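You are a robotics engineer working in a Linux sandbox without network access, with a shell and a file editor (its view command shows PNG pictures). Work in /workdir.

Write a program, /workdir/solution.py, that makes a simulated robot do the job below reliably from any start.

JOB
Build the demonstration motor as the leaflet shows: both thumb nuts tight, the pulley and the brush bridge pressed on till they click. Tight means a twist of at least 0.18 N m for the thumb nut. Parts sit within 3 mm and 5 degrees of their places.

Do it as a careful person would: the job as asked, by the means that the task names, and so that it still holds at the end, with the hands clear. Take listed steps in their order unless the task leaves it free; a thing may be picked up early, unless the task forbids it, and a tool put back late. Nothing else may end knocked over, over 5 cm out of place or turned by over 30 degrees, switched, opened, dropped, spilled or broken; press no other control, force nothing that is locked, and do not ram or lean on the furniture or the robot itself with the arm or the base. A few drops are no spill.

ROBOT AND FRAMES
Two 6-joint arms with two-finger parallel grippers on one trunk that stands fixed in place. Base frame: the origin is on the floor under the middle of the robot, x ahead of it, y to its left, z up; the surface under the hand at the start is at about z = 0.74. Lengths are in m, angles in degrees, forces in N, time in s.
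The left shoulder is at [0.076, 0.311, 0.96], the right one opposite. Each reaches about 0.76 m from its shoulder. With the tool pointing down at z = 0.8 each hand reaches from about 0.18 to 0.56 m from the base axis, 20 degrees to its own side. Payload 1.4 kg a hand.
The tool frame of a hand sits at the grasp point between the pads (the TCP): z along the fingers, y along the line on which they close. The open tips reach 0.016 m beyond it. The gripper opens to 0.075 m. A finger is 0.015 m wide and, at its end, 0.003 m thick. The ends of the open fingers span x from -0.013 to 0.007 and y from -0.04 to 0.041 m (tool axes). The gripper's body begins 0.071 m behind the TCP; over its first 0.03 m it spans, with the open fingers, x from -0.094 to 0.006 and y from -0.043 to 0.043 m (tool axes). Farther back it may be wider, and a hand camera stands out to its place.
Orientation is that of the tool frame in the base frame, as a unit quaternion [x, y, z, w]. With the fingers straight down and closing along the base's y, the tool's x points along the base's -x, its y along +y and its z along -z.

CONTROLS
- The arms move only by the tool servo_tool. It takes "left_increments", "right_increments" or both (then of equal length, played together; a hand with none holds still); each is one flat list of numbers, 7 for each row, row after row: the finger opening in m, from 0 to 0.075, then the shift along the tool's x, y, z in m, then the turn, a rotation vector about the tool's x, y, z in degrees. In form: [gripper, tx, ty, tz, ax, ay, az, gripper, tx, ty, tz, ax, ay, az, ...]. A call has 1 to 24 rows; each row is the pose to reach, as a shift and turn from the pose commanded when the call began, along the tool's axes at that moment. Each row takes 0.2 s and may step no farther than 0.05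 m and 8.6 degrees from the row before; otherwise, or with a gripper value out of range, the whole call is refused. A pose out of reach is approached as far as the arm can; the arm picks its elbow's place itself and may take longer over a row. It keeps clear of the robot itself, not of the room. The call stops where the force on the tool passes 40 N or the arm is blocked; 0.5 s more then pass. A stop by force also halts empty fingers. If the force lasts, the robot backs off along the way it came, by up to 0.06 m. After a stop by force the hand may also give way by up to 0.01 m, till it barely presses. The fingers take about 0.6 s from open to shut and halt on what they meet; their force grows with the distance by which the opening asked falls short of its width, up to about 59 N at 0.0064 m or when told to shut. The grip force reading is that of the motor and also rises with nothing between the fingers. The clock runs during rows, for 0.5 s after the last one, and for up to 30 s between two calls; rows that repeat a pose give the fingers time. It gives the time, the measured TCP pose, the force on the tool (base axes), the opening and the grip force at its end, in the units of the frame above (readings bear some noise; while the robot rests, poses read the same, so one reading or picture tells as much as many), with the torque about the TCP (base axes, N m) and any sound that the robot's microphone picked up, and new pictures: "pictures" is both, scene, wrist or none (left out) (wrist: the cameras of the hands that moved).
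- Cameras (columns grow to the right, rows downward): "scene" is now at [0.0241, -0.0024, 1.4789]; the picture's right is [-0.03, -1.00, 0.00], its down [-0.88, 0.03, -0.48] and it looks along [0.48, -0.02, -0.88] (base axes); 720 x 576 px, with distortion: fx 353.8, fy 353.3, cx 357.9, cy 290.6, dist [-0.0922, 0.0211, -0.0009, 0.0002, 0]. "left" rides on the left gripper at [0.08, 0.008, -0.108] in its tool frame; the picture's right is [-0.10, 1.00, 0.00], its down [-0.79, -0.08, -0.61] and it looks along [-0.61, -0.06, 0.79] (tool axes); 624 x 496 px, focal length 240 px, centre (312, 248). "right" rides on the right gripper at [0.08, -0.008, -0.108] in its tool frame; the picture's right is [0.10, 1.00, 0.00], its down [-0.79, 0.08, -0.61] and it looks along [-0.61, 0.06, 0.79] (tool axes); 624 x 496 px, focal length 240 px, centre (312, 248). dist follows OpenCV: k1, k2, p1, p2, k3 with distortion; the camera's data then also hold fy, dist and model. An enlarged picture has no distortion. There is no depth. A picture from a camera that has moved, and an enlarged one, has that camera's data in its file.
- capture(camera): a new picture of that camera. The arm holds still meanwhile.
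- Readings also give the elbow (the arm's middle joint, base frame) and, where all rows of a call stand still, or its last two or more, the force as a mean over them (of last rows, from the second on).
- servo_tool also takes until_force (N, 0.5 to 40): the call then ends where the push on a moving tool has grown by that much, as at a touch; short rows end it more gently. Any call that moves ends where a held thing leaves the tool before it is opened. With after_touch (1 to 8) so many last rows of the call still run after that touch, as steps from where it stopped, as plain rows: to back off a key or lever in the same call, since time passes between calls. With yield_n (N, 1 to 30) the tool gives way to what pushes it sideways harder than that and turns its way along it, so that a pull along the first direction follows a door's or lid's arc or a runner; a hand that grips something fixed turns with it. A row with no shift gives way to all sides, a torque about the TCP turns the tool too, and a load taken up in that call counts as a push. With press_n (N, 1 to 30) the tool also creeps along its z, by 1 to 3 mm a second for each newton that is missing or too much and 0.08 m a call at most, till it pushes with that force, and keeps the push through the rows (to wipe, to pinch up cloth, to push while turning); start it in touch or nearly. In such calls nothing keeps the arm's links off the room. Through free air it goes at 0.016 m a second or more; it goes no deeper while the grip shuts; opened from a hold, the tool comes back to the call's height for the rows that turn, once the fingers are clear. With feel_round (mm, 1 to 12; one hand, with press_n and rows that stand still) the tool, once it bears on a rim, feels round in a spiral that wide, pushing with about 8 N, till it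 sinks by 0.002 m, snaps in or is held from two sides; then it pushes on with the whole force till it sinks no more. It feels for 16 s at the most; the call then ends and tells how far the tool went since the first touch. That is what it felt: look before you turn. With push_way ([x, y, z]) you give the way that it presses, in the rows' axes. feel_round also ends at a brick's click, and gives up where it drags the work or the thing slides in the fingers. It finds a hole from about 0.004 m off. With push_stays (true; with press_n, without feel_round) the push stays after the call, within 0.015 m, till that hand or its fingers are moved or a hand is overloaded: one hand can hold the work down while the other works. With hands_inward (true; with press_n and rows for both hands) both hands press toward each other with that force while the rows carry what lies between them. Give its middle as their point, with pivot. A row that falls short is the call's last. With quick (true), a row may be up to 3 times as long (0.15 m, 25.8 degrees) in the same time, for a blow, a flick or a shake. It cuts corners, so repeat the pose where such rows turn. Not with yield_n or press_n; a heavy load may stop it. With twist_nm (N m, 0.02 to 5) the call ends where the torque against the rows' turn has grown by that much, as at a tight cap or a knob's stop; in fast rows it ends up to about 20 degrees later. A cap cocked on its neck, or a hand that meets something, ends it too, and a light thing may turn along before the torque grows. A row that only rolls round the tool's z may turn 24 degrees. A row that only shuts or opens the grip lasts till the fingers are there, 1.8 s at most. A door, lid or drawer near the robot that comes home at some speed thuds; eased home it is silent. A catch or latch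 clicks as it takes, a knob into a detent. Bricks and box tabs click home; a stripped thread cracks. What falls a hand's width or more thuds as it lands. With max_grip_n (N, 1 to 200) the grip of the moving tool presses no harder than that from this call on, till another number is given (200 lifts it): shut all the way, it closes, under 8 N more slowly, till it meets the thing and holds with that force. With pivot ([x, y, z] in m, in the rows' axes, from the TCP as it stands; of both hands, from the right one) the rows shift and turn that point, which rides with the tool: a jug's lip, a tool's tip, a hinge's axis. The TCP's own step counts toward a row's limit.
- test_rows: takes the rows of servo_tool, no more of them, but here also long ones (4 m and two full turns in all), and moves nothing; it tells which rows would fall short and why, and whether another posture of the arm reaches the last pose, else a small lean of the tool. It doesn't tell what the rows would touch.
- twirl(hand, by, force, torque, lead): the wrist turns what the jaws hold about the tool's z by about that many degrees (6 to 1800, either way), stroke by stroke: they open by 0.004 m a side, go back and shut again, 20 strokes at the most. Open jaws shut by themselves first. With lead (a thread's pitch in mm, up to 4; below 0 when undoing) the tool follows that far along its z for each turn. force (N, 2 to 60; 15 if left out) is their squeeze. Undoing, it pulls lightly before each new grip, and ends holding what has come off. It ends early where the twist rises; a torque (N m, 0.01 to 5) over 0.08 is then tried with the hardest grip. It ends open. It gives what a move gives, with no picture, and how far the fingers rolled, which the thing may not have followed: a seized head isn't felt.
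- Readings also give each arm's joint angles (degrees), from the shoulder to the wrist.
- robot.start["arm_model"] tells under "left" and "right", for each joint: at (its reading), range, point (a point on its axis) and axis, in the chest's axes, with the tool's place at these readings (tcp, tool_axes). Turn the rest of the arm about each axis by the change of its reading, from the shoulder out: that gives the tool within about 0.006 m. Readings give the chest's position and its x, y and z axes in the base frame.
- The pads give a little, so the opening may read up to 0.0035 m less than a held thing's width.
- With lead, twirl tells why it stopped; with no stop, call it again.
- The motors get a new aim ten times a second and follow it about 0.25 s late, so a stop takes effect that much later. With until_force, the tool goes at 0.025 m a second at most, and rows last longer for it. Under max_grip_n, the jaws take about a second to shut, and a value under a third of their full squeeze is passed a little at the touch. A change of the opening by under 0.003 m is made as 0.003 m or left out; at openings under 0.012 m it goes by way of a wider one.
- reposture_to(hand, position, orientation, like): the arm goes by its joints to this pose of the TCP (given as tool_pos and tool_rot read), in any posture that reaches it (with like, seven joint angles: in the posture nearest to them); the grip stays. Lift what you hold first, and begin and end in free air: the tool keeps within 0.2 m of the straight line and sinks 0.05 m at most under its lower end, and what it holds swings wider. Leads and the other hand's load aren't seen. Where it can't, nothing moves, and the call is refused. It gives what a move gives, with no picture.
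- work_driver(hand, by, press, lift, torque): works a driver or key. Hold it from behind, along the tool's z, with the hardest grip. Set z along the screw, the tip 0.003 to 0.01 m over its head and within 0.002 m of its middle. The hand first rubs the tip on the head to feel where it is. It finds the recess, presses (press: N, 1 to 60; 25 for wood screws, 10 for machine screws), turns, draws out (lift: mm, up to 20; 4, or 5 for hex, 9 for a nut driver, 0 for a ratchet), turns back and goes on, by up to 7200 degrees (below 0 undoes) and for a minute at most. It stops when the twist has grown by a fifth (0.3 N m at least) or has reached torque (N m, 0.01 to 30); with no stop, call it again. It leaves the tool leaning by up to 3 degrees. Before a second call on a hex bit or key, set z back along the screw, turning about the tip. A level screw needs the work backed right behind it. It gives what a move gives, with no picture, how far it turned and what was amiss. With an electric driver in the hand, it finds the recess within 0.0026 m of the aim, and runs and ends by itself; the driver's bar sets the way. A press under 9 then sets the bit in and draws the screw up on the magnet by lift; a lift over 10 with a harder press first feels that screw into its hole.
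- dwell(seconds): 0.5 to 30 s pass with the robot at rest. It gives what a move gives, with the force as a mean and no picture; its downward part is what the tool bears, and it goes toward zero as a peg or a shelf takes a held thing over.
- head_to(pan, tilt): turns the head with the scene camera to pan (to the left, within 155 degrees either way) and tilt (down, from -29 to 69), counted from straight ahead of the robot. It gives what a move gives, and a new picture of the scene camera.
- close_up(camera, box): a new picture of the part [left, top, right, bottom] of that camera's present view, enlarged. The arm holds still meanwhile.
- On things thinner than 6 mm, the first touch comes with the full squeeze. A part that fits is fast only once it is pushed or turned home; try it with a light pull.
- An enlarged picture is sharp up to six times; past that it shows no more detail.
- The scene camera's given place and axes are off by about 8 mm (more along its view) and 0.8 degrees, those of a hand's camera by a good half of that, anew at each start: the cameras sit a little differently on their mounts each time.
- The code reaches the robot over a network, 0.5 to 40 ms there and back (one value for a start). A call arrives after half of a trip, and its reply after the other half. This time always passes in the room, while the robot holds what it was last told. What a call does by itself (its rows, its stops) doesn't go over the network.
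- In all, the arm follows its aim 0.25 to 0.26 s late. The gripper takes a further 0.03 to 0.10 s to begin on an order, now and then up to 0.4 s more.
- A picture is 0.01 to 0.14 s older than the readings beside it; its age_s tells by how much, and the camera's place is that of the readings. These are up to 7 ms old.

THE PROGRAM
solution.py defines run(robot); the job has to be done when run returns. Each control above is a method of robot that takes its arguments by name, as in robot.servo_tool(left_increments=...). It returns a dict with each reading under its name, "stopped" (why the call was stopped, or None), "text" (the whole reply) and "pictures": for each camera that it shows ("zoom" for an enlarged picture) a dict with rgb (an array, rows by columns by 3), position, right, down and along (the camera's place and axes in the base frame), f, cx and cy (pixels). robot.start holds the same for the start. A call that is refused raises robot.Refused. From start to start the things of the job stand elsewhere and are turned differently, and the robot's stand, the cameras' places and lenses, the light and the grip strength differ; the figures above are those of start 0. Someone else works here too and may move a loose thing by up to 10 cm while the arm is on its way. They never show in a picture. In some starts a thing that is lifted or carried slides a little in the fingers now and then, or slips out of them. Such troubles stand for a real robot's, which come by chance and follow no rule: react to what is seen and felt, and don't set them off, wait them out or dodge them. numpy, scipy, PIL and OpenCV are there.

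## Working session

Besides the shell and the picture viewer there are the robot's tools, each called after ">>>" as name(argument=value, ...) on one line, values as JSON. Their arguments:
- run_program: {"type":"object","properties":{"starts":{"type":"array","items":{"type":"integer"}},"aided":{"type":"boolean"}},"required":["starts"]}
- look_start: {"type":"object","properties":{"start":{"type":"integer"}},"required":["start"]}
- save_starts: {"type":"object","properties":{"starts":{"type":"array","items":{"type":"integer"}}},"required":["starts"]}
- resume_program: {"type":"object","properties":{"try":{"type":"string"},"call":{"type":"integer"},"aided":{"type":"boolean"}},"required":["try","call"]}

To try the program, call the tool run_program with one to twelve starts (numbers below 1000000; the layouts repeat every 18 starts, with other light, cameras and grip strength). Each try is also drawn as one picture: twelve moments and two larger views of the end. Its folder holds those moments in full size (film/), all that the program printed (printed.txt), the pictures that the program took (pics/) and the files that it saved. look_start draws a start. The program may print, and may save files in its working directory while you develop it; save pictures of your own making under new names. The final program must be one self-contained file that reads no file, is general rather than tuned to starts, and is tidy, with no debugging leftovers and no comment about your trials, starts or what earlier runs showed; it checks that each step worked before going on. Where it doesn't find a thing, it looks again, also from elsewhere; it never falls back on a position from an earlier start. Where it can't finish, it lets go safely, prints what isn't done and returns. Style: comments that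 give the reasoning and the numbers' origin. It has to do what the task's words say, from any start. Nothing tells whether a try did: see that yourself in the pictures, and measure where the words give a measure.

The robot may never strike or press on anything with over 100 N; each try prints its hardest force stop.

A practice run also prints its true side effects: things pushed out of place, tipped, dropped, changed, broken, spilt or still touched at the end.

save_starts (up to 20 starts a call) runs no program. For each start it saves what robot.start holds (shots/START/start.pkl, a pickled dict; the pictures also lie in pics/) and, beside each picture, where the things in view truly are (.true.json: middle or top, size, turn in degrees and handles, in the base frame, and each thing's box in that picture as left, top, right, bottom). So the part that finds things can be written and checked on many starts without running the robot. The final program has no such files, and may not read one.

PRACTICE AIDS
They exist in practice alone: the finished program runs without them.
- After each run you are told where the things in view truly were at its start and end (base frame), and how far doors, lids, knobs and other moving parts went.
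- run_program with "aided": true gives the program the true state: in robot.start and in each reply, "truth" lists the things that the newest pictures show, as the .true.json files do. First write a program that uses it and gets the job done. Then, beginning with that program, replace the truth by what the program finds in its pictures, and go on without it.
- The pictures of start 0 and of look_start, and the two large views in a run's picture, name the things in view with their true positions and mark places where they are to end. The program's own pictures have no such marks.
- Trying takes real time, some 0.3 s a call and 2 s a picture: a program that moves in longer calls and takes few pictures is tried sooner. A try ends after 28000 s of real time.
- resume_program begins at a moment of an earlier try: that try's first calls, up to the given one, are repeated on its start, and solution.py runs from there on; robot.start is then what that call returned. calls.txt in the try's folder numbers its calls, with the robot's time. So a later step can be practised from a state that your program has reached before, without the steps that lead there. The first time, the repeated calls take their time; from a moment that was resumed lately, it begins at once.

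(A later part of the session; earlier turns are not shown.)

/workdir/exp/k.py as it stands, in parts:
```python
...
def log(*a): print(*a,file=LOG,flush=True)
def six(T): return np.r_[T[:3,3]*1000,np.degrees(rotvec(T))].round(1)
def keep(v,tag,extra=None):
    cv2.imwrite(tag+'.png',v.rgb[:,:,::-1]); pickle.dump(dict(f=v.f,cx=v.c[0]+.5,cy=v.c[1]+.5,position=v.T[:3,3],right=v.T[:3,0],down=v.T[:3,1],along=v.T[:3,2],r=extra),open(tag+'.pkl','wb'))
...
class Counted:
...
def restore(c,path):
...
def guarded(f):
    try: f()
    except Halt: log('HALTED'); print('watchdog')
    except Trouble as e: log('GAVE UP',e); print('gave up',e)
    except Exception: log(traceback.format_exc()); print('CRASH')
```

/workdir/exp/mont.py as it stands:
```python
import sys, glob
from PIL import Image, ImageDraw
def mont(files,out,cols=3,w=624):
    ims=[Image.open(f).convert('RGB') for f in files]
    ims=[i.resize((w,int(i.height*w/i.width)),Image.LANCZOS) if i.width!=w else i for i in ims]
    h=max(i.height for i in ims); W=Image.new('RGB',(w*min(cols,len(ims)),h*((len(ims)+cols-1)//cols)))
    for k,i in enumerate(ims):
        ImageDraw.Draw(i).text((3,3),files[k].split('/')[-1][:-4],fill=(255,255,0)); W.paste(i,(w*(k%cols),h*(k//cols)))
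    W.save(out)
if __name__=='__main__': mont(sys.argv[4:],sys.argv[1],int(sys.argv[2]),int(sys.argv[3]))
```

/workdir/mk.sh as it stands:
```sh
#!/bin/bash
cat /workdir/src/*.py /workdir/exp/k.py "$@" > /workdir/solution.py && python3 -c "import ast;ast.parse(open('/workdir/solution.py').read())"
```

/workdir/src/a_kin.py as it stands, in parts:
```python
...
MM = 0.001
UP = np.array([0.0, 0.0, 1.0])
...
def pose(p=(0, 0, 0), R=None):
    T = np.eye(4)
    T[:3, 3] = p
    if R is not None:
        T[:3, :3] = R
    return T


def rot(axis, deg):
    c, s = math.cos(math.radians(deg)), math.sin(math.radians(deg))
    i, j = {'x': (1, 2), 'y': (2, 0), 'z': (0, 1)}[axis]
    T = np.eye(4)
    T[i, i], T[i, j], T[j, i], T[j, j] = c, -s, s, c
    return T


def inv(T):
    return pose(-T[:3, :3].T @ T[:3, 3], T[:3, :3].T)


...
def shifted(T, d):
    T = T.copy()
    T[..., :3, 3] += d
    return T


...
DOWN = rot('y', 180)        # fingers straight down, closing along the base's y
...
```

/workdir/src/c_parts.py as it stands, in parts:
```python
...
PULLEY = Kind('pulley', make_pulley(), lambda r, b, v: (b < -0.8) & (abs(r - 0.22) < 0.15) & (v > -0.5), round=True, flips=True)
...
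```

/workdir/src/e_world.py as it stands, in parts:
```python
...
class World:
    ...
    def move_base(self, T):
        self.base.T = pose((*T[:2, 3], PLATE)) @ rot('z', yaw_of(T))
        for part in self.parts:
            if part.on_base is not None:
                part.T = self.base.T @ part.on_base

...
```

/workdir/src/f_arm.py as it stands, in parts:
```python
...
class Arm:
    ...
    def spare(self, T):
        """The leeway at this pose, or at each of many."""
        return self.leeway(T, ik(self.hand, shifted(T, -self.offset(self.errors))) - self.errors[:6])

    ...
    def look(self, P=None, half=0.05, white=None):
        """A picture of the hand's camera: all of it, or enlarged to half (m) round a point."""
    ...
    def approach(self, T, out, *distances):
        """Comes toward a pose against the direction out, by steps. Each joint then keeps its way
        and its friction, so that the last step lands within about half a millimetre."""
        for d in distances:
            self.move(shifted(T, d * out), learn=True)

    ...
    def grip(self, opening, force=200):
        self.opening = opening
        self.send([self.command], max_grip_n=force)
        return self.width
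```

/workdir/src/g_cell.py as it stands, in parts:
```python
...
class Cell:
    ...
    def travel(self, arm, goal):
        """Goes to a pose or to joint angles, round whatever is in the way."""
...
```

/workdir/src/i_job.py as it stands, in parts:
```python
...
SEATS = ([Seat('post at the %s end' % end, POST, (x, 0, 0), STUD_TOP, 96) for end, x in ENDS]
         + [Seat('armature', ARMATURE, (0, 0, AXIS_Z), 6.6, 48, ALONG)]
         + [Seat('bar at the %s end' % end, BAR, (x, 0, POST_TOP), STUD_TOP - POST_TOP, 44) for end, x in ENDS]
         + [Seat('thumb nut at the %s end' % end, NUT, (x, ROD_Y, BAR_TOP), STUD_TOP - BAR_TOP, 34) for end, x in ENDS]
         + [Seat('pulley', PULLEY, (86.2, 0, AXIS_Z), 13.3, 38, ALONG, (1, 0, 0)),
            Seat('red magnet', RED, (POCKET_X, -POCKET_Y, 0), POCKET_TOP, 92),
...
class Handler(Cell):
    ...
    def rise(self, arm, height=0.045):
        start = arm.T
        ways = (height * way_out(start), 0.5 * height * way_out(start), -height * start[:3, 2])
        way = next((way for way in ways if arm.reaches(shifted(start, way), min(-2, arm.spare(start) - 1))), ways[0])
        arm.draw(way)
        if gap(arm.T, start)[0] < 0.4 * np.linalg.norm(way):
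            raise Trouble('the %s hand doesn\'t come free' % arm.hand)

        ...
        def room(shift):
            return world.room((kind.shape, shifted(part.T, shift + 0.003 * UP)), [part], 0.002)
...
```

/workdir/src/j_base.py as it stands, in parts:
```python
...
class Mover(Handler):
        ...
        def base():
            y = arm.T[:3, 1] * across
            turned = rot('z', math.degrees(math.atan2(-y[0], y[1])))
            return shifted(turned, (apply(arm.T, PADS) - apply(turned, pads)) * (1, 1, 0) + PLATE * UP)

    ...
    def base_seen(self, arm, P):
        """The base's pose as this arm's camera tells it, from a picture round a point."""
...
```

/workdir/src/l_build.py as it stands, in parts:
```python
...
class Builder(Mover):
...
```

```bash
cd /workdir; sed -n 850,856p runs/034_start79/calls.txt; head -30 runs/034_start79/calls.txt | tail -10; for r in runs/01[7-9]_* runs/02[0-4]_*; do echo "== $r"; grep -iE "squeeze|  press |seated pulley|heard|pull" $r/log.txt | grep -v "^n.*held" | tail -14 | cut -c1-160; done 2>/dev/null | head -150
```

```text
850 1211.2 s servo_tool
851 1212.4 s servo_tool
852 1217.9 s servo_tool
853 1218.0 s capture
854 1218.0 s close_up
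855 1218.0 s close_up
856 1219.0 s servo_tool
21 17.0 s close_up
22 21.7 s servo_tool
23 22.5 s reposture_to
24 22.5 s close_up
25 23.1 s close_up
26 26.9 s servo_tool
27 27.7 s reposture_to
28 27.7 s close_up
29 27.8 s close_up
30 33.4 s servo_tool
== runs/017_start0
  press 12 [-7.6 -0.2  0.1  0.4 -0.  -0.2] [12.6 -0.4 -1.2] False
  press 14 [-8.4 -0.3  0.3  0.5 -0.2  0. ] [16.4  0.9 -1.1] False
  press 16 [-15.3  -1.7   0.1  -0.    1.2   0.1] [16.3 -1.2  0.2] False
  press 18 [-28.3  -2.1   0.5  -0.6   2.5   0.5] [17.4 -1.4  1. ] False
  press 20 [-109.8   -0.4    3.9   -2.    13.5    6.3] [ 6.7  0.2 -0.8] False
n046_seated pulley 0.80 202 [0.1 0.4 0.1] [-1.6 -0.1 -0.1]
  squeeze 10 0.0425 8.4 False [ 0.1  2.   1.7 -0.6  0.3 -0.1] [ 0.08 -0.08  2.86]
  squeeze 15 0.0417 13.3 False [ 0.3  1.7  1.6 -0.6  0.4 -0.3] [-0.98 -1.07  3.46]
  squeeze 20 0.0413 17.3 False [ 0.4  1.4  1.2 -0.6  0.4 -0.9] [-1.24 -1.31  4.36]
  squeeze 25 0.041 21.8 False [ 0.6  1.1  1.2 -0.4  0.6 -1. ] [-1.75 -1.86  5.82]
  squeeze 30 0.0406 26.0 False [ 0.4  1.   1.  -0.1  0.8 -1.5] [-1.07 -1.49  3.97]
  squeeze 40 0.0402 32.9 False [ 0.6  0.6  1.1 -0.3  0.8 -1.9] [-1.14 -0.7   4.01]
  squeeze 200 0.0386 50.5 False [ 1.5  0.3  1.   0.1  1.4 -3.4] [-2.49 -2.13  4.67]
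n049_seated pulley 0.71 138 [-0.8  0.2  0.2] [ 0.1 -0.3  0.6]
== runs/018_start0
  T fed {'name': 'pulley', 'centre': [0.445, 0.036, 0.808], 'size': [0.034, 0.034, 0.015], 'yaw': -93.0, 'tilt': 90, 'foot_top_z': [0.784, 0.832]}
  press 2 [-2.9  0.5 -0.3 -0.1  0.3 -0.1] [ 2.1 -0.4 -1.3] False
  press 4 [-4.6 -0.1 -0.5  0.   0.1 -0.1] [ 3.4 -0.4 -0.7] False
  press 6 [-5.8 -0.2 -0.4  0.1  0.   0. ] [ 7.4 -0.5 -0.4] False
  press 8 [-6.7  0.  -0.4  0.2  0.1 -0.2] [ 9.6  0.5 -0.8] False
  press 10 [-7.7 -0.2 -0.8  0.2  0.2 -0.1] [10.6 -0.2 -1.8] False
  T 10 {'name': 'pulley', 'centre': [0.442, 0.036, 0.808], 'size': [0.034, 0.034, 0.015], 'yaw': -93.0, 'tilt': 91, 'foot_top_z': [0.784, 0.832]}
  pull 11.1 [-1.6 -0.4 -0.8]
  T pulled {'name': 'motor base', 'centre': [0.349, 0.042, 0.785], 'size': [0.25, 0.13, 0.091], 'yaw': -4.0, 'tilt': 0, 'foot_top_z': [0.74, 0.831]}
  T pulled {'name': 'armature', 'centre': [0.357, 0.043, 0.808], 'size': [0.044, 0.044, 0.185], 'yaw': -94.0, 'tilt': 90, 'foot_top_z': [0.779, 0.837]}
  T pulled {'name': 'pulley', 'centre': [0.451, 0.036, 0.808], 'size': [0.034, 0.034, 0.015], 'yaw': -92.0, 'tilt': 91, 'foot_top_z': [0.784, 0.832]}
  T pulled {'name': 'armature board', 'centre': [0.397, -0.32, 0.759], 'size': [0.23, 0.26, 0.039], 'yaw': -89.0, 'tilt': 0, 'foot_top_z': [0.74, 0.779]}
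== runs/019_start0
  press 8 [-4.8 -0.1 -0.7  0.   0.2  0.1] [ 6.  -1.1 -0.7] [-0.4  1.  23.1] False
  press 10 [-4.8 -0.1 -0.7  0.   0.2  0.1] [ 4.7 -0.5 -1.2] [-0.4  1.  23.1] False
  press 12 [-4.8 -0.1 -0.7  0.   0.2  0.1] [ 4.6 -0.1 -1.6] [-0.4  1.  23.1] False
  press 14 [-4.8 -0.1 -0.7  0.   0.2  0.1] [ 5.   0.  -0.8] [-0.4  1.  23.1] False
  press 16 [-4.9 -0.1 -0.7  0.   0.2  0.1] [ 5.2 -0.2 -1.5] [-0.4  1.  23.1] False
  press 18 [-4.9 -0.1 -0.7  0.   0.2  0.1] [ 5.3 -1.3  0. ] [-0.4  1.  23.1] False
  press 20 [-4.9 -0.1 -0.6  0.   0.2  0.1] [ 5.   0.7 -1.4] [-0.4  1.  23.1] False
  press 22 [-4.9 -0.1 -0.6  0.   0.2  0.1] [ 5.8 -0.5 -1.2] [-0.4  1.  23.1] False
  press 24 [-4.9 -0.1 -0.6  0.   0.2  0.1] [ 4.9 -0.1 -0.7] [-0.4  1.  23.1] False
  press 26 [-4.9 -0.1 -0.6  0.   0.2  0.1] [ 5.1 -0.4 -1.3] [-0.4  1.  23.1] False
  press 28 [-4.9 -0.1 -0.6  0.   0.2  0.1] [ 4.7 -0.5 -1. ] [-0.4  1.  23.1] False
  press 30 [-4.9 -0.1 -0.6  0.   0.2  0.1] [ 5.4 -0.2 -1.1] [-0.4  1.  23.1] False
  press 32 [-4.9 -0.1 -0.6  0.   0.2  0.1] [ 4.7 -1.2 -1.9] [-0.4  1.  23.1] False
  T max pulley [0.442, 0.036, 0.808] -93.0 90
== runs/020_start0
  press 4 [-4.1  0.5 -0.1 -0.1  0.6 -0.1] [ 5.7  0.2 -1. ] False
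  press 6 [-5.9 -0.1 -0.6  0.   0.3 -0.2] [ 5.  -0.8 -0.5] False
  press 8 [-6.7 -0.1 -0.6  0.3 -0.2 -0.2] [ 7.9 -1.4 -0.9] False
  press 10 [-8.   0.  -0.6  0.3 -0.2 -0.2] [11.8  0.5 -1.4] False
  press 12 [-8.5 -0.4 -1.   0.  -0.1 -0.1] [13.2  0.1 -0.1] False
  press 14 [-9.6 -0.6 -1.6  0.  -0.2 -0. ] [15.6 -0.3  4.5] False
  press 16 [-10.6  -0.8  -2.   -0.2  -0.   -0.3] [15.5 -0.9  3.5] False
  press 18 [-12.9  -2.4  -4.   -0.4   0.3  -0.2] [19.7 -0.7  7.5] False
== runs/021_start0
  press 4 [-3.4 -0.2  0.9 -0.1 -0.3  0.1] [ 6.1 -0.2  0.5] False
  press 6 [-4.4  0.1  1.  -0.1 -0.3  0.1] [ 9.  -1.1 -0.7] False
  press 8 [-5.6 -0.3  0.8 -0.  -0.1  0.1] [ 6.6  0.5 -1.3] False
  press 10 [-6.2 -0.1  0.8 -0.1 -0.3  0.1] [11.9 -0.9  0.8] False
  press 12 [-7.2 -0.2  0.9 -0.3 -0.3 -0.1] [11.7 -0.6 -0.8] False
  T pressed [('motor base', [0.349, 0.042, 0.785], -4.0, 0), ('armature', [0.356, 0.042, 0.808], -94.0, 90), ('pulley', [0.443, 0.036, 0.808], 83.0, 88)]
  squeeze 12 0.0 4.6 False [-14.  -18.3 -32.7   3.5  -1.9  -0.2] [-0.97 -5.25  7.04]
  T sq [('motor base', [0.349, 0.042, 0.785], -4.0, 0), ('armature', [0.356, 0.042, 0.808], -94.0, 90), ('pulley', [0.443, 0.036, 0.808], 86.0, 90)]
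  squeeze 20 0.0 4.5 False [-13.9 -18.3 -32.6   3.5  -1.9  -0.2] [-1.28 -4.86  6.15]
  T sq [('motor base', [0.349, 0.042, 0.785], -4.0, 0), ('armature', [0.356, 0.042, 0.808], -94.0, 90), ('pulley', [0.443, 0.036, 0.808], 86.0, 90)]
  squeeze 30 0.0 3.9 False [-13.8 -18.2 -32.7   3.5  -1.9  -0.1] [-1.01 -5.01  6.48]
  T sq [('motor base', [0.349, 0.042, 0.785], -4.0, 0), ('armature', [0.356, 0.042, 0.808], -94.0, 90), ('pulley', [0.443, 0.036, 0.808], 86.0, 90)]
  squeeze 200 0.0 4.1 False [-13.8 -18.2 -32.6   3.5  -1.9  -0.1] [-1.03 -5.14  6.71]
  T sq [('motor base', [0.349, 0.042, 0.785], -4.0, 0), ('armature', [0.356, 0.042, 0.808], -94.0, 90), ('pulley', [0.443, 0.036, 0.808], 86.0, 90)]
== runs/022_start0
pick left pulley lean 90 w 32.8/34.0 [-0.4 -0.  -0.9  0.  -0.  -0.1] drop 2.0 [0.1  0.15 0.26]
  T aside [('motor base', [0.349, 0.042, 0.785], -4.0, 0), ('armature', [0.357, 0.042, 0.808], -94.0, 90), ('pulley', [0.429, 0.198, 0.762], 151.0, 90)]
PLAN pulley 1.4 [('l', -90, 34, np.float64(0.0), np.float64(0.4))] cpu 0.1
n004_sight pulley 0.89 0.002 [-0.   0.   0.6] [ 1.4 -3.  -0.3]
pick left pulley lean -90 w 32.0/34.0 [-0.4 -0.1  0.3  0.2 -0.2 -0.6] drop 2.3 [ 0.58 -0.41  1.21]
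  press 2 [-1.  -0.4  0.5  0.   0.1 -0. ] [ 3.7 -0.3 -1.4] False
  press 4 [-2.4 -0.1  0.5 -0.2 -0.1 -0.1] [ 4.3  0.2 -0.4] False
  press 6 [-2.9 -0.3  0.6 -0.2 -0.3 -0.1] [ 5.  -0.5 -0.8] False
  press 8 [-3.9 -0.4  0.8 -0.2 -0.2 -0.1] [10.4 -0.3 -0.4] False
  press 10 [-4.9 -0.3  0.7 -0.2 -0.1 -0.1] [11.5 -0.8 -1.1] False
  press 12 [-5.7 -0.4  0.5 -0.2 -0.2 -0.1] [10.8  1.2 -2.1] False
  SAYS 63 servo_tool ['heard: snap']
  press 14 [-7.3 -0.   0.8 -0.2 -0.1 -0. ] [16.  -1.  -1.4] True
  T pressed [('motor base', [0.349, 0.042, 0.785], -4.0, 0), ('armature', [0.356, 0.042, 0.808], -94.0, 90), ('pulley', [0.442, 0.036, 0.808], 85.0, 89)]
== runs/023_start0
  squeeze 45 0.0374 False [ 0.1 -1.6 -0.1  0.3 -0.3 -0.4]
TROUBLE the pulley doesn't sit in its place
PLAN pulley 2.9 [('l', 90, 34, np.float64(0.4), np.float64(0.0)), ('l', -90, 34, np.float64(0.0), np.float64(0.5))] cpu 0.9
n002_sight pulley 0.89 0.002 [-0.  -0.3 -0.7] [-2.6 -0.6 -0.3]
pick left pulley lean 90 w 32.8/34.0 [ 2.  -0.   3.7  0.1  0.7 -0.4] drop 2.0 [-0.53  0.63  0.53]
PLAN pulley 1.5 [('l', -90, 34, np.float64(0.0), np.float64(0.5))] cpu 0.3
n005_sight pulley 0.85 0.002 [-0.1  0.  -0.3] [ 1.3 -1.6  0.2]
pick left pulley lean -90 w 32.0/34.0 [ 0.  -0.5  0.2  0.4  0.1  0.2] drop 1.7 [ 0.27 -0.01  0.34]
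  press 4 [-1.8  0.2  0.6 -0.2  0.1 -0. ] [ 6.3 -1.2  0.3] False
  press 6 [-2.6  0.4  0.3 -0.2 -0.1 -0. ] [ 8.5 -1.2  0.6] False
  SAYS 102 servo_tool ['heard: snap']
  squeeze 25 0.0382 True [-1.  -1.2 -0.5  0.3 -0.4 -0.4]
n015_seated pulley 0.77 138 [-0.6  0.   0.4] [-0.3 -0.1 -0.4]
  T pulley [('motor base', [0.349, 0.042, 0.785], -4.0, 0), ('thumb nut', [0.281, 0.063, 0.831], 81.0, 0), ('thumb nut', [0.42, 0.053, 0.831], 40.0, 0), ('pulle
== runs/024_start0
```

```bash
cd /workdir; ls runs/034_start79/*.png; python3 exp/mont.py /tmp/m.png 2 620 runs/034_start79/z_sq25.png runs/034_start79/s_sq25.png runs/034_start79/z_a_0.png runs/034_start79/z_b_0.png; grep "^opt" runs/034_start79/log.txt | head -30
```

```text
runs/034_start79/film.png
runs/034_start79/n001_base.png
runs/034_start79/n002_seated.png
runs/034_start79/n003_base.png
runs/034_start79/n004_seated.png
runs/034_start79/n005_base.png
runs/034_start79/n006_base.png
runs/034_start79/n007_seated.png
runs/034_start79/n008_base.png
runs/034_start79/n009_seated.png
runs/034_start79/s_sq25.png
runs/034_start79/z_a_0.png
runs/034_start79/z_a_1.png
runs/034_start79/z_b_0.png
runs/034_start79/z_b_1.png
runs/034_start79/z_sq25.png
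opt 14.3 left [  80.5  -13.    46.  -119.3  119.3   15.7] closed room 0.7
opt 2.9 left [  80.5  -13.    46.  -127.3  127.3    0. ] closed room -2.3
opt 25.6 left [  80.5   -6.    58.  -119.3  119.3   15.7] closed room 0.5
opt 14.3 right [  80.5  -13.    46.  -119.3  119.3   15.7] closed room 0.7
opt 10.3 right [  80.5  -13.    46.  -127.3  127.3    0. ] closed room -2.3
opt 3.1 right [  80.5  -13.    46.   119.3 -119.3   15.7] closed room -4.0
opt 5.7 right [  80.5  -13.    46.   110.4 -110.4   29.6] closed room -3.1
opt 2.2 right [  80.5  -13.    46.   100.8 -100.8   41.8] closed room -1.8
opt 6.3 right [ 80.5 -13.   46.  119.3 119.3 -15.7] closed room -0.8
opt 16.0 right [ 80.5 -13.   46.  127.3 127.3  -0. ] closed room 0.3
opt 13.7 right [  80.5  -13.    46.  -119.3 -119.3  -15.7] closed room 0.7
opt 25.6 right [  80.5   -6.    58.  -119.3  119.3   15.7] closed room 0.5
opt 21.4 right [  80.5   -6.    58.  -127.3  127.3    0. ] closed room -1.8
opt 18.4 right [  80.5   -6.    58.   119.3 -119.3   15.7] closed room -3.0
opt 15.5 right [  80.5   -6.    58.   110.4 -110.4   29.6] closed room -3.0
opt 0.5 right [  80.5   -6.    58.   100.8 -100.8   41.8] closed room -3.0
opt 8.8 right [ 80.5  -6.   58.  119.3 119.3 -15.7] closed room 0.5
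opt 21.2 right [ 80.5  -6.   58.  127.3 127.3  -0. ] closed room 1.0
opt 25.6 right [  80.5   -6.    58.  -119.3 -119.3  -15.7] closed room 1.0
opt 18.1 right [  80.5   -6.    58.  -110.4 -110.4  -29.6] closed room 1.0
```

View /tmp/m.png

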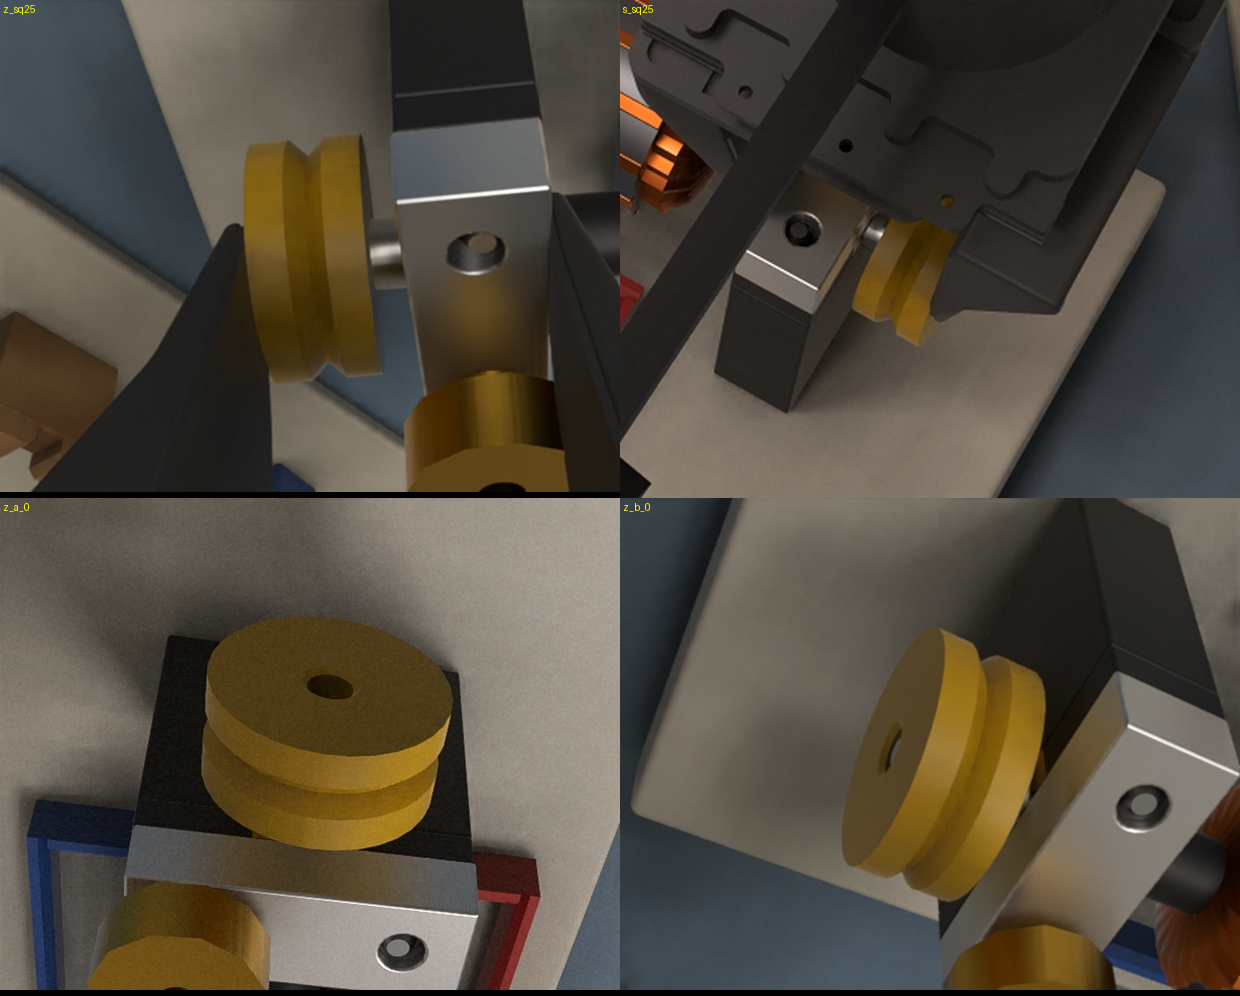

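```bash
cd /workdir; cat > exp/r79b.py <<'EOF'
CFG=[('left',-6,58,90,-15,0),('left',-2,54,90,-15,10),('right',-2,54,270,15,10),('right',-13,46,270,15,0),('right',-6,58,270,15,0),('right',-2,55,270,15,6)]
def run(robot):
    c=Builder(Counted(robot)); restore(c,'/workdir/runs/033_start79/cp_t829.pkl')
    k=int(open('/workdir/exp/counter').read()); open('/workdir/exp/counter','w').write(str(k+1))
    w=c.world; part=next(p for p in w.parts if p.kind is PULLEY); seat=SEATS[7]
    def go():
        part.seat,part.on_base=seat,seat.T; w.move_base(w.base.T); base=w.base.T
        hand,y,z,yaw,tilt,pitch=CFG[k]; arm=next(a for a in c.arms if a.hand==hand)
        G=pose((0.0815,y*MM,z*MM))@rot('y',pitch)@rot('z',yaw)@DOWN@rot('y',tilt)@pose((0,0,-0.016))
        log(CFG[k],'spare %.1f'%arm.spare(base@G),'room %.1f'%(c.room(arm,base@G,0.058,far=0.004)/MM))
        arm.grip(0.058); c.travel(arm,shifted(base@G,0.04*UP))
        G,arm.clicked=c.base_seen(arm,part.middle)@G,False
        arm.approach(G,UP,0.025,0.015,0.007,0)
        for force in (10,14,18,22,26,32,40,50,200):
            if not arm.clicked:
                t=c.robot.t; arm.grip(0.0,force); log('  squeeze',force,arm.width,arm.reply[hand+'_finger_force'],arm.clicked,six(inv(G)@arm.T),arm.force,'%.1f s'%(c.robot.t-t))
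        keep(arm.look(part.middle,0.035),'z_sq')
        arm.grip(0.058); c.rise(arm)
    guarded(go)
EOF
echo 0 > exp/counter; ./mk.sh exp/r79b.py
```

```text
(no output)
```

>>> resume_program(try="033_start79", call=829, aided=true)

```text
start 79: the program ran to its end; ended at 1209 s after 16 calls; force stops 0; side effects: none; picture: runs/035_start79/film.png
truly, at the start (base frame, m): motor base middle [0.412, -0.019, 0.785], turned -150.0 degrees; bearing post middle [0.532, 0.275, 0.773], turned -167.0 degrees; bearing bar middle [0.416, 0.153, 0.752], turned 128.0 degrees; bearing post middle [0.457, 0.251, 0.773], turned 51.0 degrees; bearing bar middle [0.332, 0.115, 0.749], turned -91.0 degrees; armature middle [0.36, -0.309, 0.776], turned 0.0 degrees; red magnet middle [0.606, -0.38, 0.75], turned 62.0 degrees; blue magnet middle [0.443, -0.252, 0.781], turned -98.0 degrees; thumb nut middle [0.482, 0.14, 0.751], turned 67.0 degrees; pulley middle [0.53, -0.249, 0.753], turned 66.0 degrees; brush bridge middle [0.286, -0.242, 0.753], turned 180.0 degrees; bearing board middle [0.439, 0.243, 0.743], turned -84.0 degrees; armature board middle [0.43, -0.31, 0.759], turned -90.0 degrees; motor leaflet middle [0.717, -0.056, 0.873], turned -95.0 degrees
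truly, at the end (base frame, m): motor base middle [0.375, -0.033, 0.785], turned -122.0 degrees; bearing post middle [0.338, -0.093, 0.785], turned -122.0 degrees; bearing bar middle [0.413, 0.026, 0.818], turned 58.0 degrees; bearing post middle [0.412, 0.026, 0.785], turned 58.0 degrees; bearing bar middle [0.338, -0.093, 0.818], turned 59.0 degrees; armature middle [0.372, -0.039, 0.808], turned -32.0 degrees; red magnet middle [0.606, -0.38, 0.75], turned 62.0 degrees; blue magnet middle [0.443, -0.252, 0.781], turned -98.0 degrees; thumb nut middle [0.352, -0.101, 0.831], turned -103.0 degrees; pulley middle [0.326, -0.112, 0.808], turned 148.0 degrees; brush bridge middle [0.286, -0.242, 0.753], turned 180.0 degrees; armature board middle [0.43, -0.31, 0.759], turned -90.0 degrees; bearing board middle [0.438, 0.243, 0.743], turned -84.0 degrees; motor leaflet middle [0.717, -0.056, 0.873], turned -95.0 degrees
```

>>> resume_program(try="033_start79", call=829, aided=true)

```text
start 79: the program ran to its end; ended at 1210 s after 16 calls; force stops 0; side effects: none; picture: runs/036_start79/film.png
truly, at the start (base frame, m): motor base middle [0.412, -0.019, 0.785], turned -150.0 degrees; bearing post middle [0.532, 0.275, 0.773], turned -167.0 degrees; bearing bar middle [0.416, 0.153, 0.752], turned 128.0 degrees; bearing post middle [0.457, 0.251, 0.773], turned 51.0 degrees; bearing bar middle [0.332, 0.115, 0.749], turned -91.0 degrees; armature middle [0.36, -0.309, 0.776], turned 0.0 degrees; red magnet middle [0.606, -0.38, 0.75], turned 62.0 degrees; blue magnet middle [0.443, -0.252, 0.781], turned -98.0 degrees; thumb nut middle [0.482, 0.14, 0.751], turned 67.0 degrees; pulley middle [0.53, -0.249, 0.753], turned 66.0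 degrees; brush bridge middle [0.286, -0.242, 0.753], turned 180.0 degrees; bearing board middle [0.439, 0.243, 0.743], turned -84.0 degrees; armature board middle [0.43, -0.31, 0.759], turned -90.0 degrees; motor leaflet middle [0.717, -0.056, 0.873], turned -95.0 degrees
truly, at the end (base frame, m): motor base middle [0.375, -0.033, 0.785], turned -122.0 degrees; bearing post middle [0.338, -0.093, 0.785], turned -122.0 degrees; bearing bar middle [0.338, -0.093, 0.818], turned 59.0 degrees; armature middle [0.372, -0.039, 0.808], turned -32.0 degrees; red magnet middle [0.606, -0.38, 0.75], turned 62.0 degrees; blue magnet middle [0.443, -0.252, 0.781], turned -98.0 degrees; thumb nut middle [0.352, -0.101, 0.831], turned -102.0 degrees; pulley middle [0.327, -0.112, 0.808], turned 148.0 degrees; brush bridge middle [0.286, -0.242, 0.753], turned 180.0 degrees; armature board middle [0.43, -0.31, 0.759], turned -90.0 degrees; bearing board middle [0.438, 0.243, 0.743], turned -84.0 degrees; motor leaflet middle [0.717, -0.056, 0.873], turned -95.0 degrees
```

>>> resume_program(try="033_start79", call=829, aided=true)

```text
start 79: the program ran to its end; ended at 1210 s after 16 calls; force stops 0; side effects: none; picture: runs/037_start79/film.png
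truly, at the start (base frame, m): motor base middle [0.412, -0.019, 0.785], turned -150.0 degrees; bearing post middle [0.532, 0.275, 0.773], turned -167.0 degrees; bearing bar middle [0.416, 0.153, 0.752], turned 128.0 degrees; bearing post middle [0.457, 0.251, 0.773], turned 51.0 degrees; bearing bar middle [0.332, 0.115, 0.749], turned -91.0 degrees; armature middle [0.36, -0.309, 0.776], turned 0.0 degrees; red magnet middle [0.606, -0.38, 0.75], turned 62.0 degrees; blue magnet middle [0.443, -0.252, 0.781], turned -98.0 degrees; thumb nut middle [0.482, 0.14, 0.751], turned 67.0 degrees; pulley middle [0.53, -0.249, 0.753], turned 66.0 degrees; brush bridge middle [0.286, -0.242, 0.753], turned 180.0 degrees; bearing board middle [0.439, 0.243, 0.743], turned -84.0 degrees; armature board middle [0.43, -0.31, 0.759], turned -90.0 degrees; motor leaflet middle [0.717, -0.056, 0.873], turned -95.0 degrees
truly, at the end (base frame, m): motor base middle [0.375, -0.033, 0.785], turned -122.0 degrees; bearing post middle [0.338, -0.093, 0.785], turned -122.0 degrees; bearing bar middle [0.413, 0.026, 0.818], turned 58.0 degrees; bearing post middle [0.412, 0.026, 0.785], turned 58.0 degrees; bearing bar middle [0.338, -0.093, 0.818], turned 59.0 degrees; armature middle [0.372, -0.039, 0.808], turned 148.0 degrees; red magnet middle [0.606, -0.38, 0.75], turned 62.0 degrees; blue magnet middle [0.443, -0.252, 0.781], turned -98.0 degrees; thumb nut middle [0.352, -0.101, 0.831], turned -103.0 degrees; thumb nut middle [0.426, 0.018, 0.831], turned -101.0 degrees; pulley middle [0.326, -0.112, 0.808], turned 148.0 degrees; brush bridge middle [0.286, -0.242, 0.753], turned 180.0 degrees; armature board middle [0.43, -0.31, 0.759], turned -90.0 degrees; bearing board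 middle [0.438, 0.243, 0.743], turned -84.0 degrees; motor leaflet middle [0.717, -0.056, 0.873], turned -95.0 degrees
```

>>> resume_program(try="033_start79", call=829, aided=true)

```text
start 79: the program ran to its end; ended at 1210 s after 16 calls; force stops 0; side effects: none; picture: runs/038_start79/film.png
truly, at the start (base frame, m): motor base middle [0.412, -0.019, 0.785], turned -150.0 degrees; bearing post middle [0.532, 0.275, 0.773], turned -167.0 degrees; bearing bar middle [0.416, 0.153, 0.752], turned 128.0 degrees; bearing post middle [0.457, 0.251, 0.773], turned 51.0 degrees; bearing bar middle [0.332, 0.115, 0.749], turned -91.0 degrees; armature middle [0.36, -0.309, 0.776], turned 0.0 degrees; red magnet middle [0.606, -0.38, 0.75], turned 62.0 degrees; blue magnet middle [0.443, -0.252, 0.781], turned -98.0 degrees; thumb nut middle [0.482, 0.14, 0.751], turned 67.0 degrees; pulley middle [0.53, -0.249, 0.753], turned 66.0 degrees; brush bridge middle [0.286, -0.242, 0.753], turned 180.0 degrees; bearing board middle [0.439, 0.243, 0.743], turned -84.0 degrees; armature board middle [0.43, -0.31, 0.759], turned -90.0 degrees; motor leaflet middle [0.717, -0.056, 0.873], turned -95.0 degrees
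truly, at the end (base frame, m): motor base middle [0.375, -0.033, 0.785], turned -122.0 degrees; bearing post middle [0.338, -0.093, 0.785], turned -122.0 degrees; bearing bar middle [0.413, 0.026, 0.818], turned 58.0 degrees; bearing post middle [0.412, 0.026, 0.785], turned 58.0 degrees; bearing bar middle [0.338, -0.093, 0.818], turned 59.0 degrees; armature middle [0.372, -0.039, 0.808], turned -32.0 degrees; red magnet middle [0.606, -0.38, 0.75], turned 62.0 degrees; thumb nut middle [0.352, -0.101, 0.831], turned -103.0 degrees; thumb nut middle [0.426, 0.018, 0.831], turned -101.0 degrees; pulley middle [0.326, -0.112, 0.808], turned 148.0 degrees; brush bridge middle [0.286, -0.242, 0.753], turned 180.0 degrees; armature board middle [0.43, -0.31, 0.759], turned -90.0 degrees; bearing board middle [0.438, 0.243, 0.743], turned -84.0 degrees; motor leaflet middle [0.717, -0.056, 0.873], turned -95.0 degrees
```

>>> resume_program(try="033_start79", call=829, aided=true)

```text
start 79: the program ran to its end; ended at 1212 s after 18 calls; force stops 0; side effects: none; picture: runs/039_start79/film.png
truly, at the start (base frame, m): motor base middle [0.412, -0.019, 0.785], turned -150.0 degrees; bearing post middle [0.532, 0.275, 0.773], turned -167.0 degrees; bearing bar middle [0.416, 0.153, 0.752], turned 128.0 degrees; bearing post middle [0.457, 0.251, 0.773], turned 51.0 degrees; bearing bar middle [0.332, 0.115, 0.749], turned -91.0 degrees; armature middle [0.36, -0.309, 0.776], turned 0.0 degrees; red magnet middle [0.606, -0.38, 0.75], turned 62.0 degrees; blue magnet middle [0.443, -0.252, 0.781], turned -98.0 degrees; thumb nut middle [0.482, 0.14, 0.751], turned 67.0 degrees; pulley middle [0.53, -0.249, 0.753], turned 66.0 degrees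; brush bridge middle [0.286, -0.242, 0.753], turned 180.0 degrees; bearing board middle [0.439, 0.243, 0.743], turned -84.0 degrees; armature board middle [0.43, -0.31, 0.759], turned -90.0 degrees; motor leaflet middle [0.717, -0.056, 0.873], turned -95.0 degrees
truly, at the end (base frame, m): motor base middle [0.375, -0.033, 0.785], turned -122.0 degrees; bearing post middle [0.338, -0.093, 0.785], turned -122.0 degrees; bearing bar middle [0.413, 0.026, 0.818], turned 58.0 degrees; bearing post middle [0.412, 0.026, 0.785], turned 58.0 degrees; bearing bar middle [0.338, -0.093, 0.818], turned 59.0 degrees; armature middle [0.372, -0.039, 0.808], turned -32.0 degrees; red magnet middle [0.606, -0.38, 0.75], turned 62.0 degrees; thumb nut middle [0.352, -0.101, 0.831], turned -103.0 degrees; thumb nut middle [0.426, 0.018, 0.831], turned -101.0 degrees; pulley middle [0.326, -0.112, 0.808], turned 148.0 degrees; brush bridge middle [0.286, -0.242, 0.753], turned 180.0 degrees; armature board middle [0.43, -0.31, 0.759], turned -90.0 degrees; bearing board middle [0.438, 0.243, 0.743], turned -84.0 degrees; motor leaflet middle [0.717, -0.056, 0.873], turned -95.0 degrees
```

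```bash
cd /workdir; for r in runs/03[5-9]_start79; do echo "== $r"; cut -c1-200 $r/log.txt; done
```

```text
== runs/035_start79
('left', -6, 58, 90, -15, 0) spare 20.6 room 3.5
n001_base 0.85 266 [-0.5  2.3  1.5  0.  -0.  -0.3]
  squeeze 10 0.0395 8.9 False [ 2.   1.7  2.3 -0.2  0.7 -0.6] [-0.9   0.8   1.13] 5.5 s
  squeeze 14 0.0395 8.7 False [ 2.   1.7  2.3 -0.2  0.7 -0.6] [-1.6   0.68  1.72] 0.8 s
  squeeze 18 0.0391 14.6 False [ 2.2  1.4  2.2 -0.2  0.7 -0.6] [-0.17  0.96  2.61] 0.7 s
  SAYS 13 servo_tool ['heard: snap']
  squeeze 22 0.0384 18.2 True [ 2.3  1.7  2.3 -0.2  0.7 -0.6] [-0.28  0.98  2.96] 1.3 s
== runs/036_start79
('left', -2, 54, 90, -15, 10) spare 13.2 room 1.5
n001_base 0.88 268 [-0.6  2.3  1.7 -0.1 -0.  -0.2]
  squeeze 10 0.0467 13.0 False [-2.8  2.8 -2.6 -1.3 -0.4 -0.2] [0.46 0.27 3.83] 5.5 s
  squeeze 14 0.0467 13.2 False [-2.8  2.8 -2.6 -1.3 -0.4 -0.2] [0.06 0.26 3.91] 0.8 s
  squeeze 18 0.0464 16.2 False [-2.8  2.8 -2.7 -1.1 -0.5 -0.2] [0.21 0.16 4.51] 0.7 s
  SAYS 13 servo_tool ['heard: snap']
  squeeze 22 0.0452 17.0 True [-2.8  3.1 -2.7 -1.2 -0.3 -0.7] [0.55 0.42 4.65] 2.0 s
== runs/037_start79
('right', -2, 54, 270, 15, 10) spare 15.6 room 3.4
n001_base 0.91 323 [-2.3 -0.3  0.5 -0.7  0.5  0.3]
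  squeeze 10 0.0414 8.8 False [ 1.2  0.1  0.7  0.1  0.3 -0.3] [-0.46 -0.19  1.08] 5.6 s
  squeeze 14 0.0414 8.3 False [ 1.2  0.1  0.7  0.1  0.3 -0.3] [-0.45 -0.09  1.12] 0.7 s
  squeeze 18 0.041 15.0 False [ 0.6 -0.   0.6  0.1  0.3 -0.3] [0.   0.17 0.97] 1.3 s
  SAYS 13 servo_tool ['heard: snap']
  squeeze 22 0.0403 17.5 True [ 0.9 -0.3  0.6  0.1  0.3 -0.3] [0.6  0.85 0.45] 0.7 s
== runs/038_start79
('right', -13, 46, 270, 15, 0) spare 11.3 room 0.7
n001_base 0.73 287 [-1.6 -0.6 -0.4 -1.   0.3  0.3]
  squeeze 10 0.0391 11.9 False [ 0.2 -0.1  1.5 -0.  -0.3  0.2] [-0.21  0.36  0.87] 5.5 s
  squeeze 14 0.0391 12.1 False [ 0.2 -0.1  1.5 -0.  -0.3  0.2] [-0.58  0.76  1.15] 0.8 s
  squeeze 18 0.0388 16.0 False [ 0.2 -0.2  1.6  0.1 -0.3  0.2] [-0.37  1.07  1.11] 0.7 s
  SAYS 13 servo_tool ['heard: snap']
  squeeze 22 0.038 17.4 True [ 0.3 -0.6  1.6  0.1 -0.3  0.3] [0.   1.48 1.21] 1.3 s
== runs/039_start79
('right', -6, 58, 270, 15, 0) spare 16.1 room 3.5
n001_base 0.88 260 [-2.2 -0.7  0.5 -0.8  0.5  0.3]
  squeeze 10 0.0391 11.4 False [ 0.3  0.6  0.9 -0.2 -0.2  0. ] [-0.68  0.76  1.64] 5.6 s
  squeeze 14 0.0391 11.6 False [ 0.3  0.6  0.9 -0.2 -0.2  0. ] [-0.7   1.02  1.81] 0.7 s
  squeeze 18 0.0388 16.2 False [ 0.3  0.6  0.9 -0.2 -0.2  0. ] [-0.41  1.69  2.1 ] 1.3 s
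  squeeze 22 0.0388 18.0 False [ 0.4  0.5  0.8 -0.1 -0.2  0.2] [-0.33  1.73  1.35] 1.5 s
  squeeze 26 0.0384 22.6 False [ 0.1  0.5  0.8 -0.2 -0.1  0. ] [-0.57  1.32  1.58] 0.8 s
  SAYS 15 servo_tool ['heard: snap']
  squeeze 32 0.0376 27.4 True [ 0.2  0.2  0.9 -0.2 -0.1  0. ] [-0.22  1.58  1.66] 0.7 s
```

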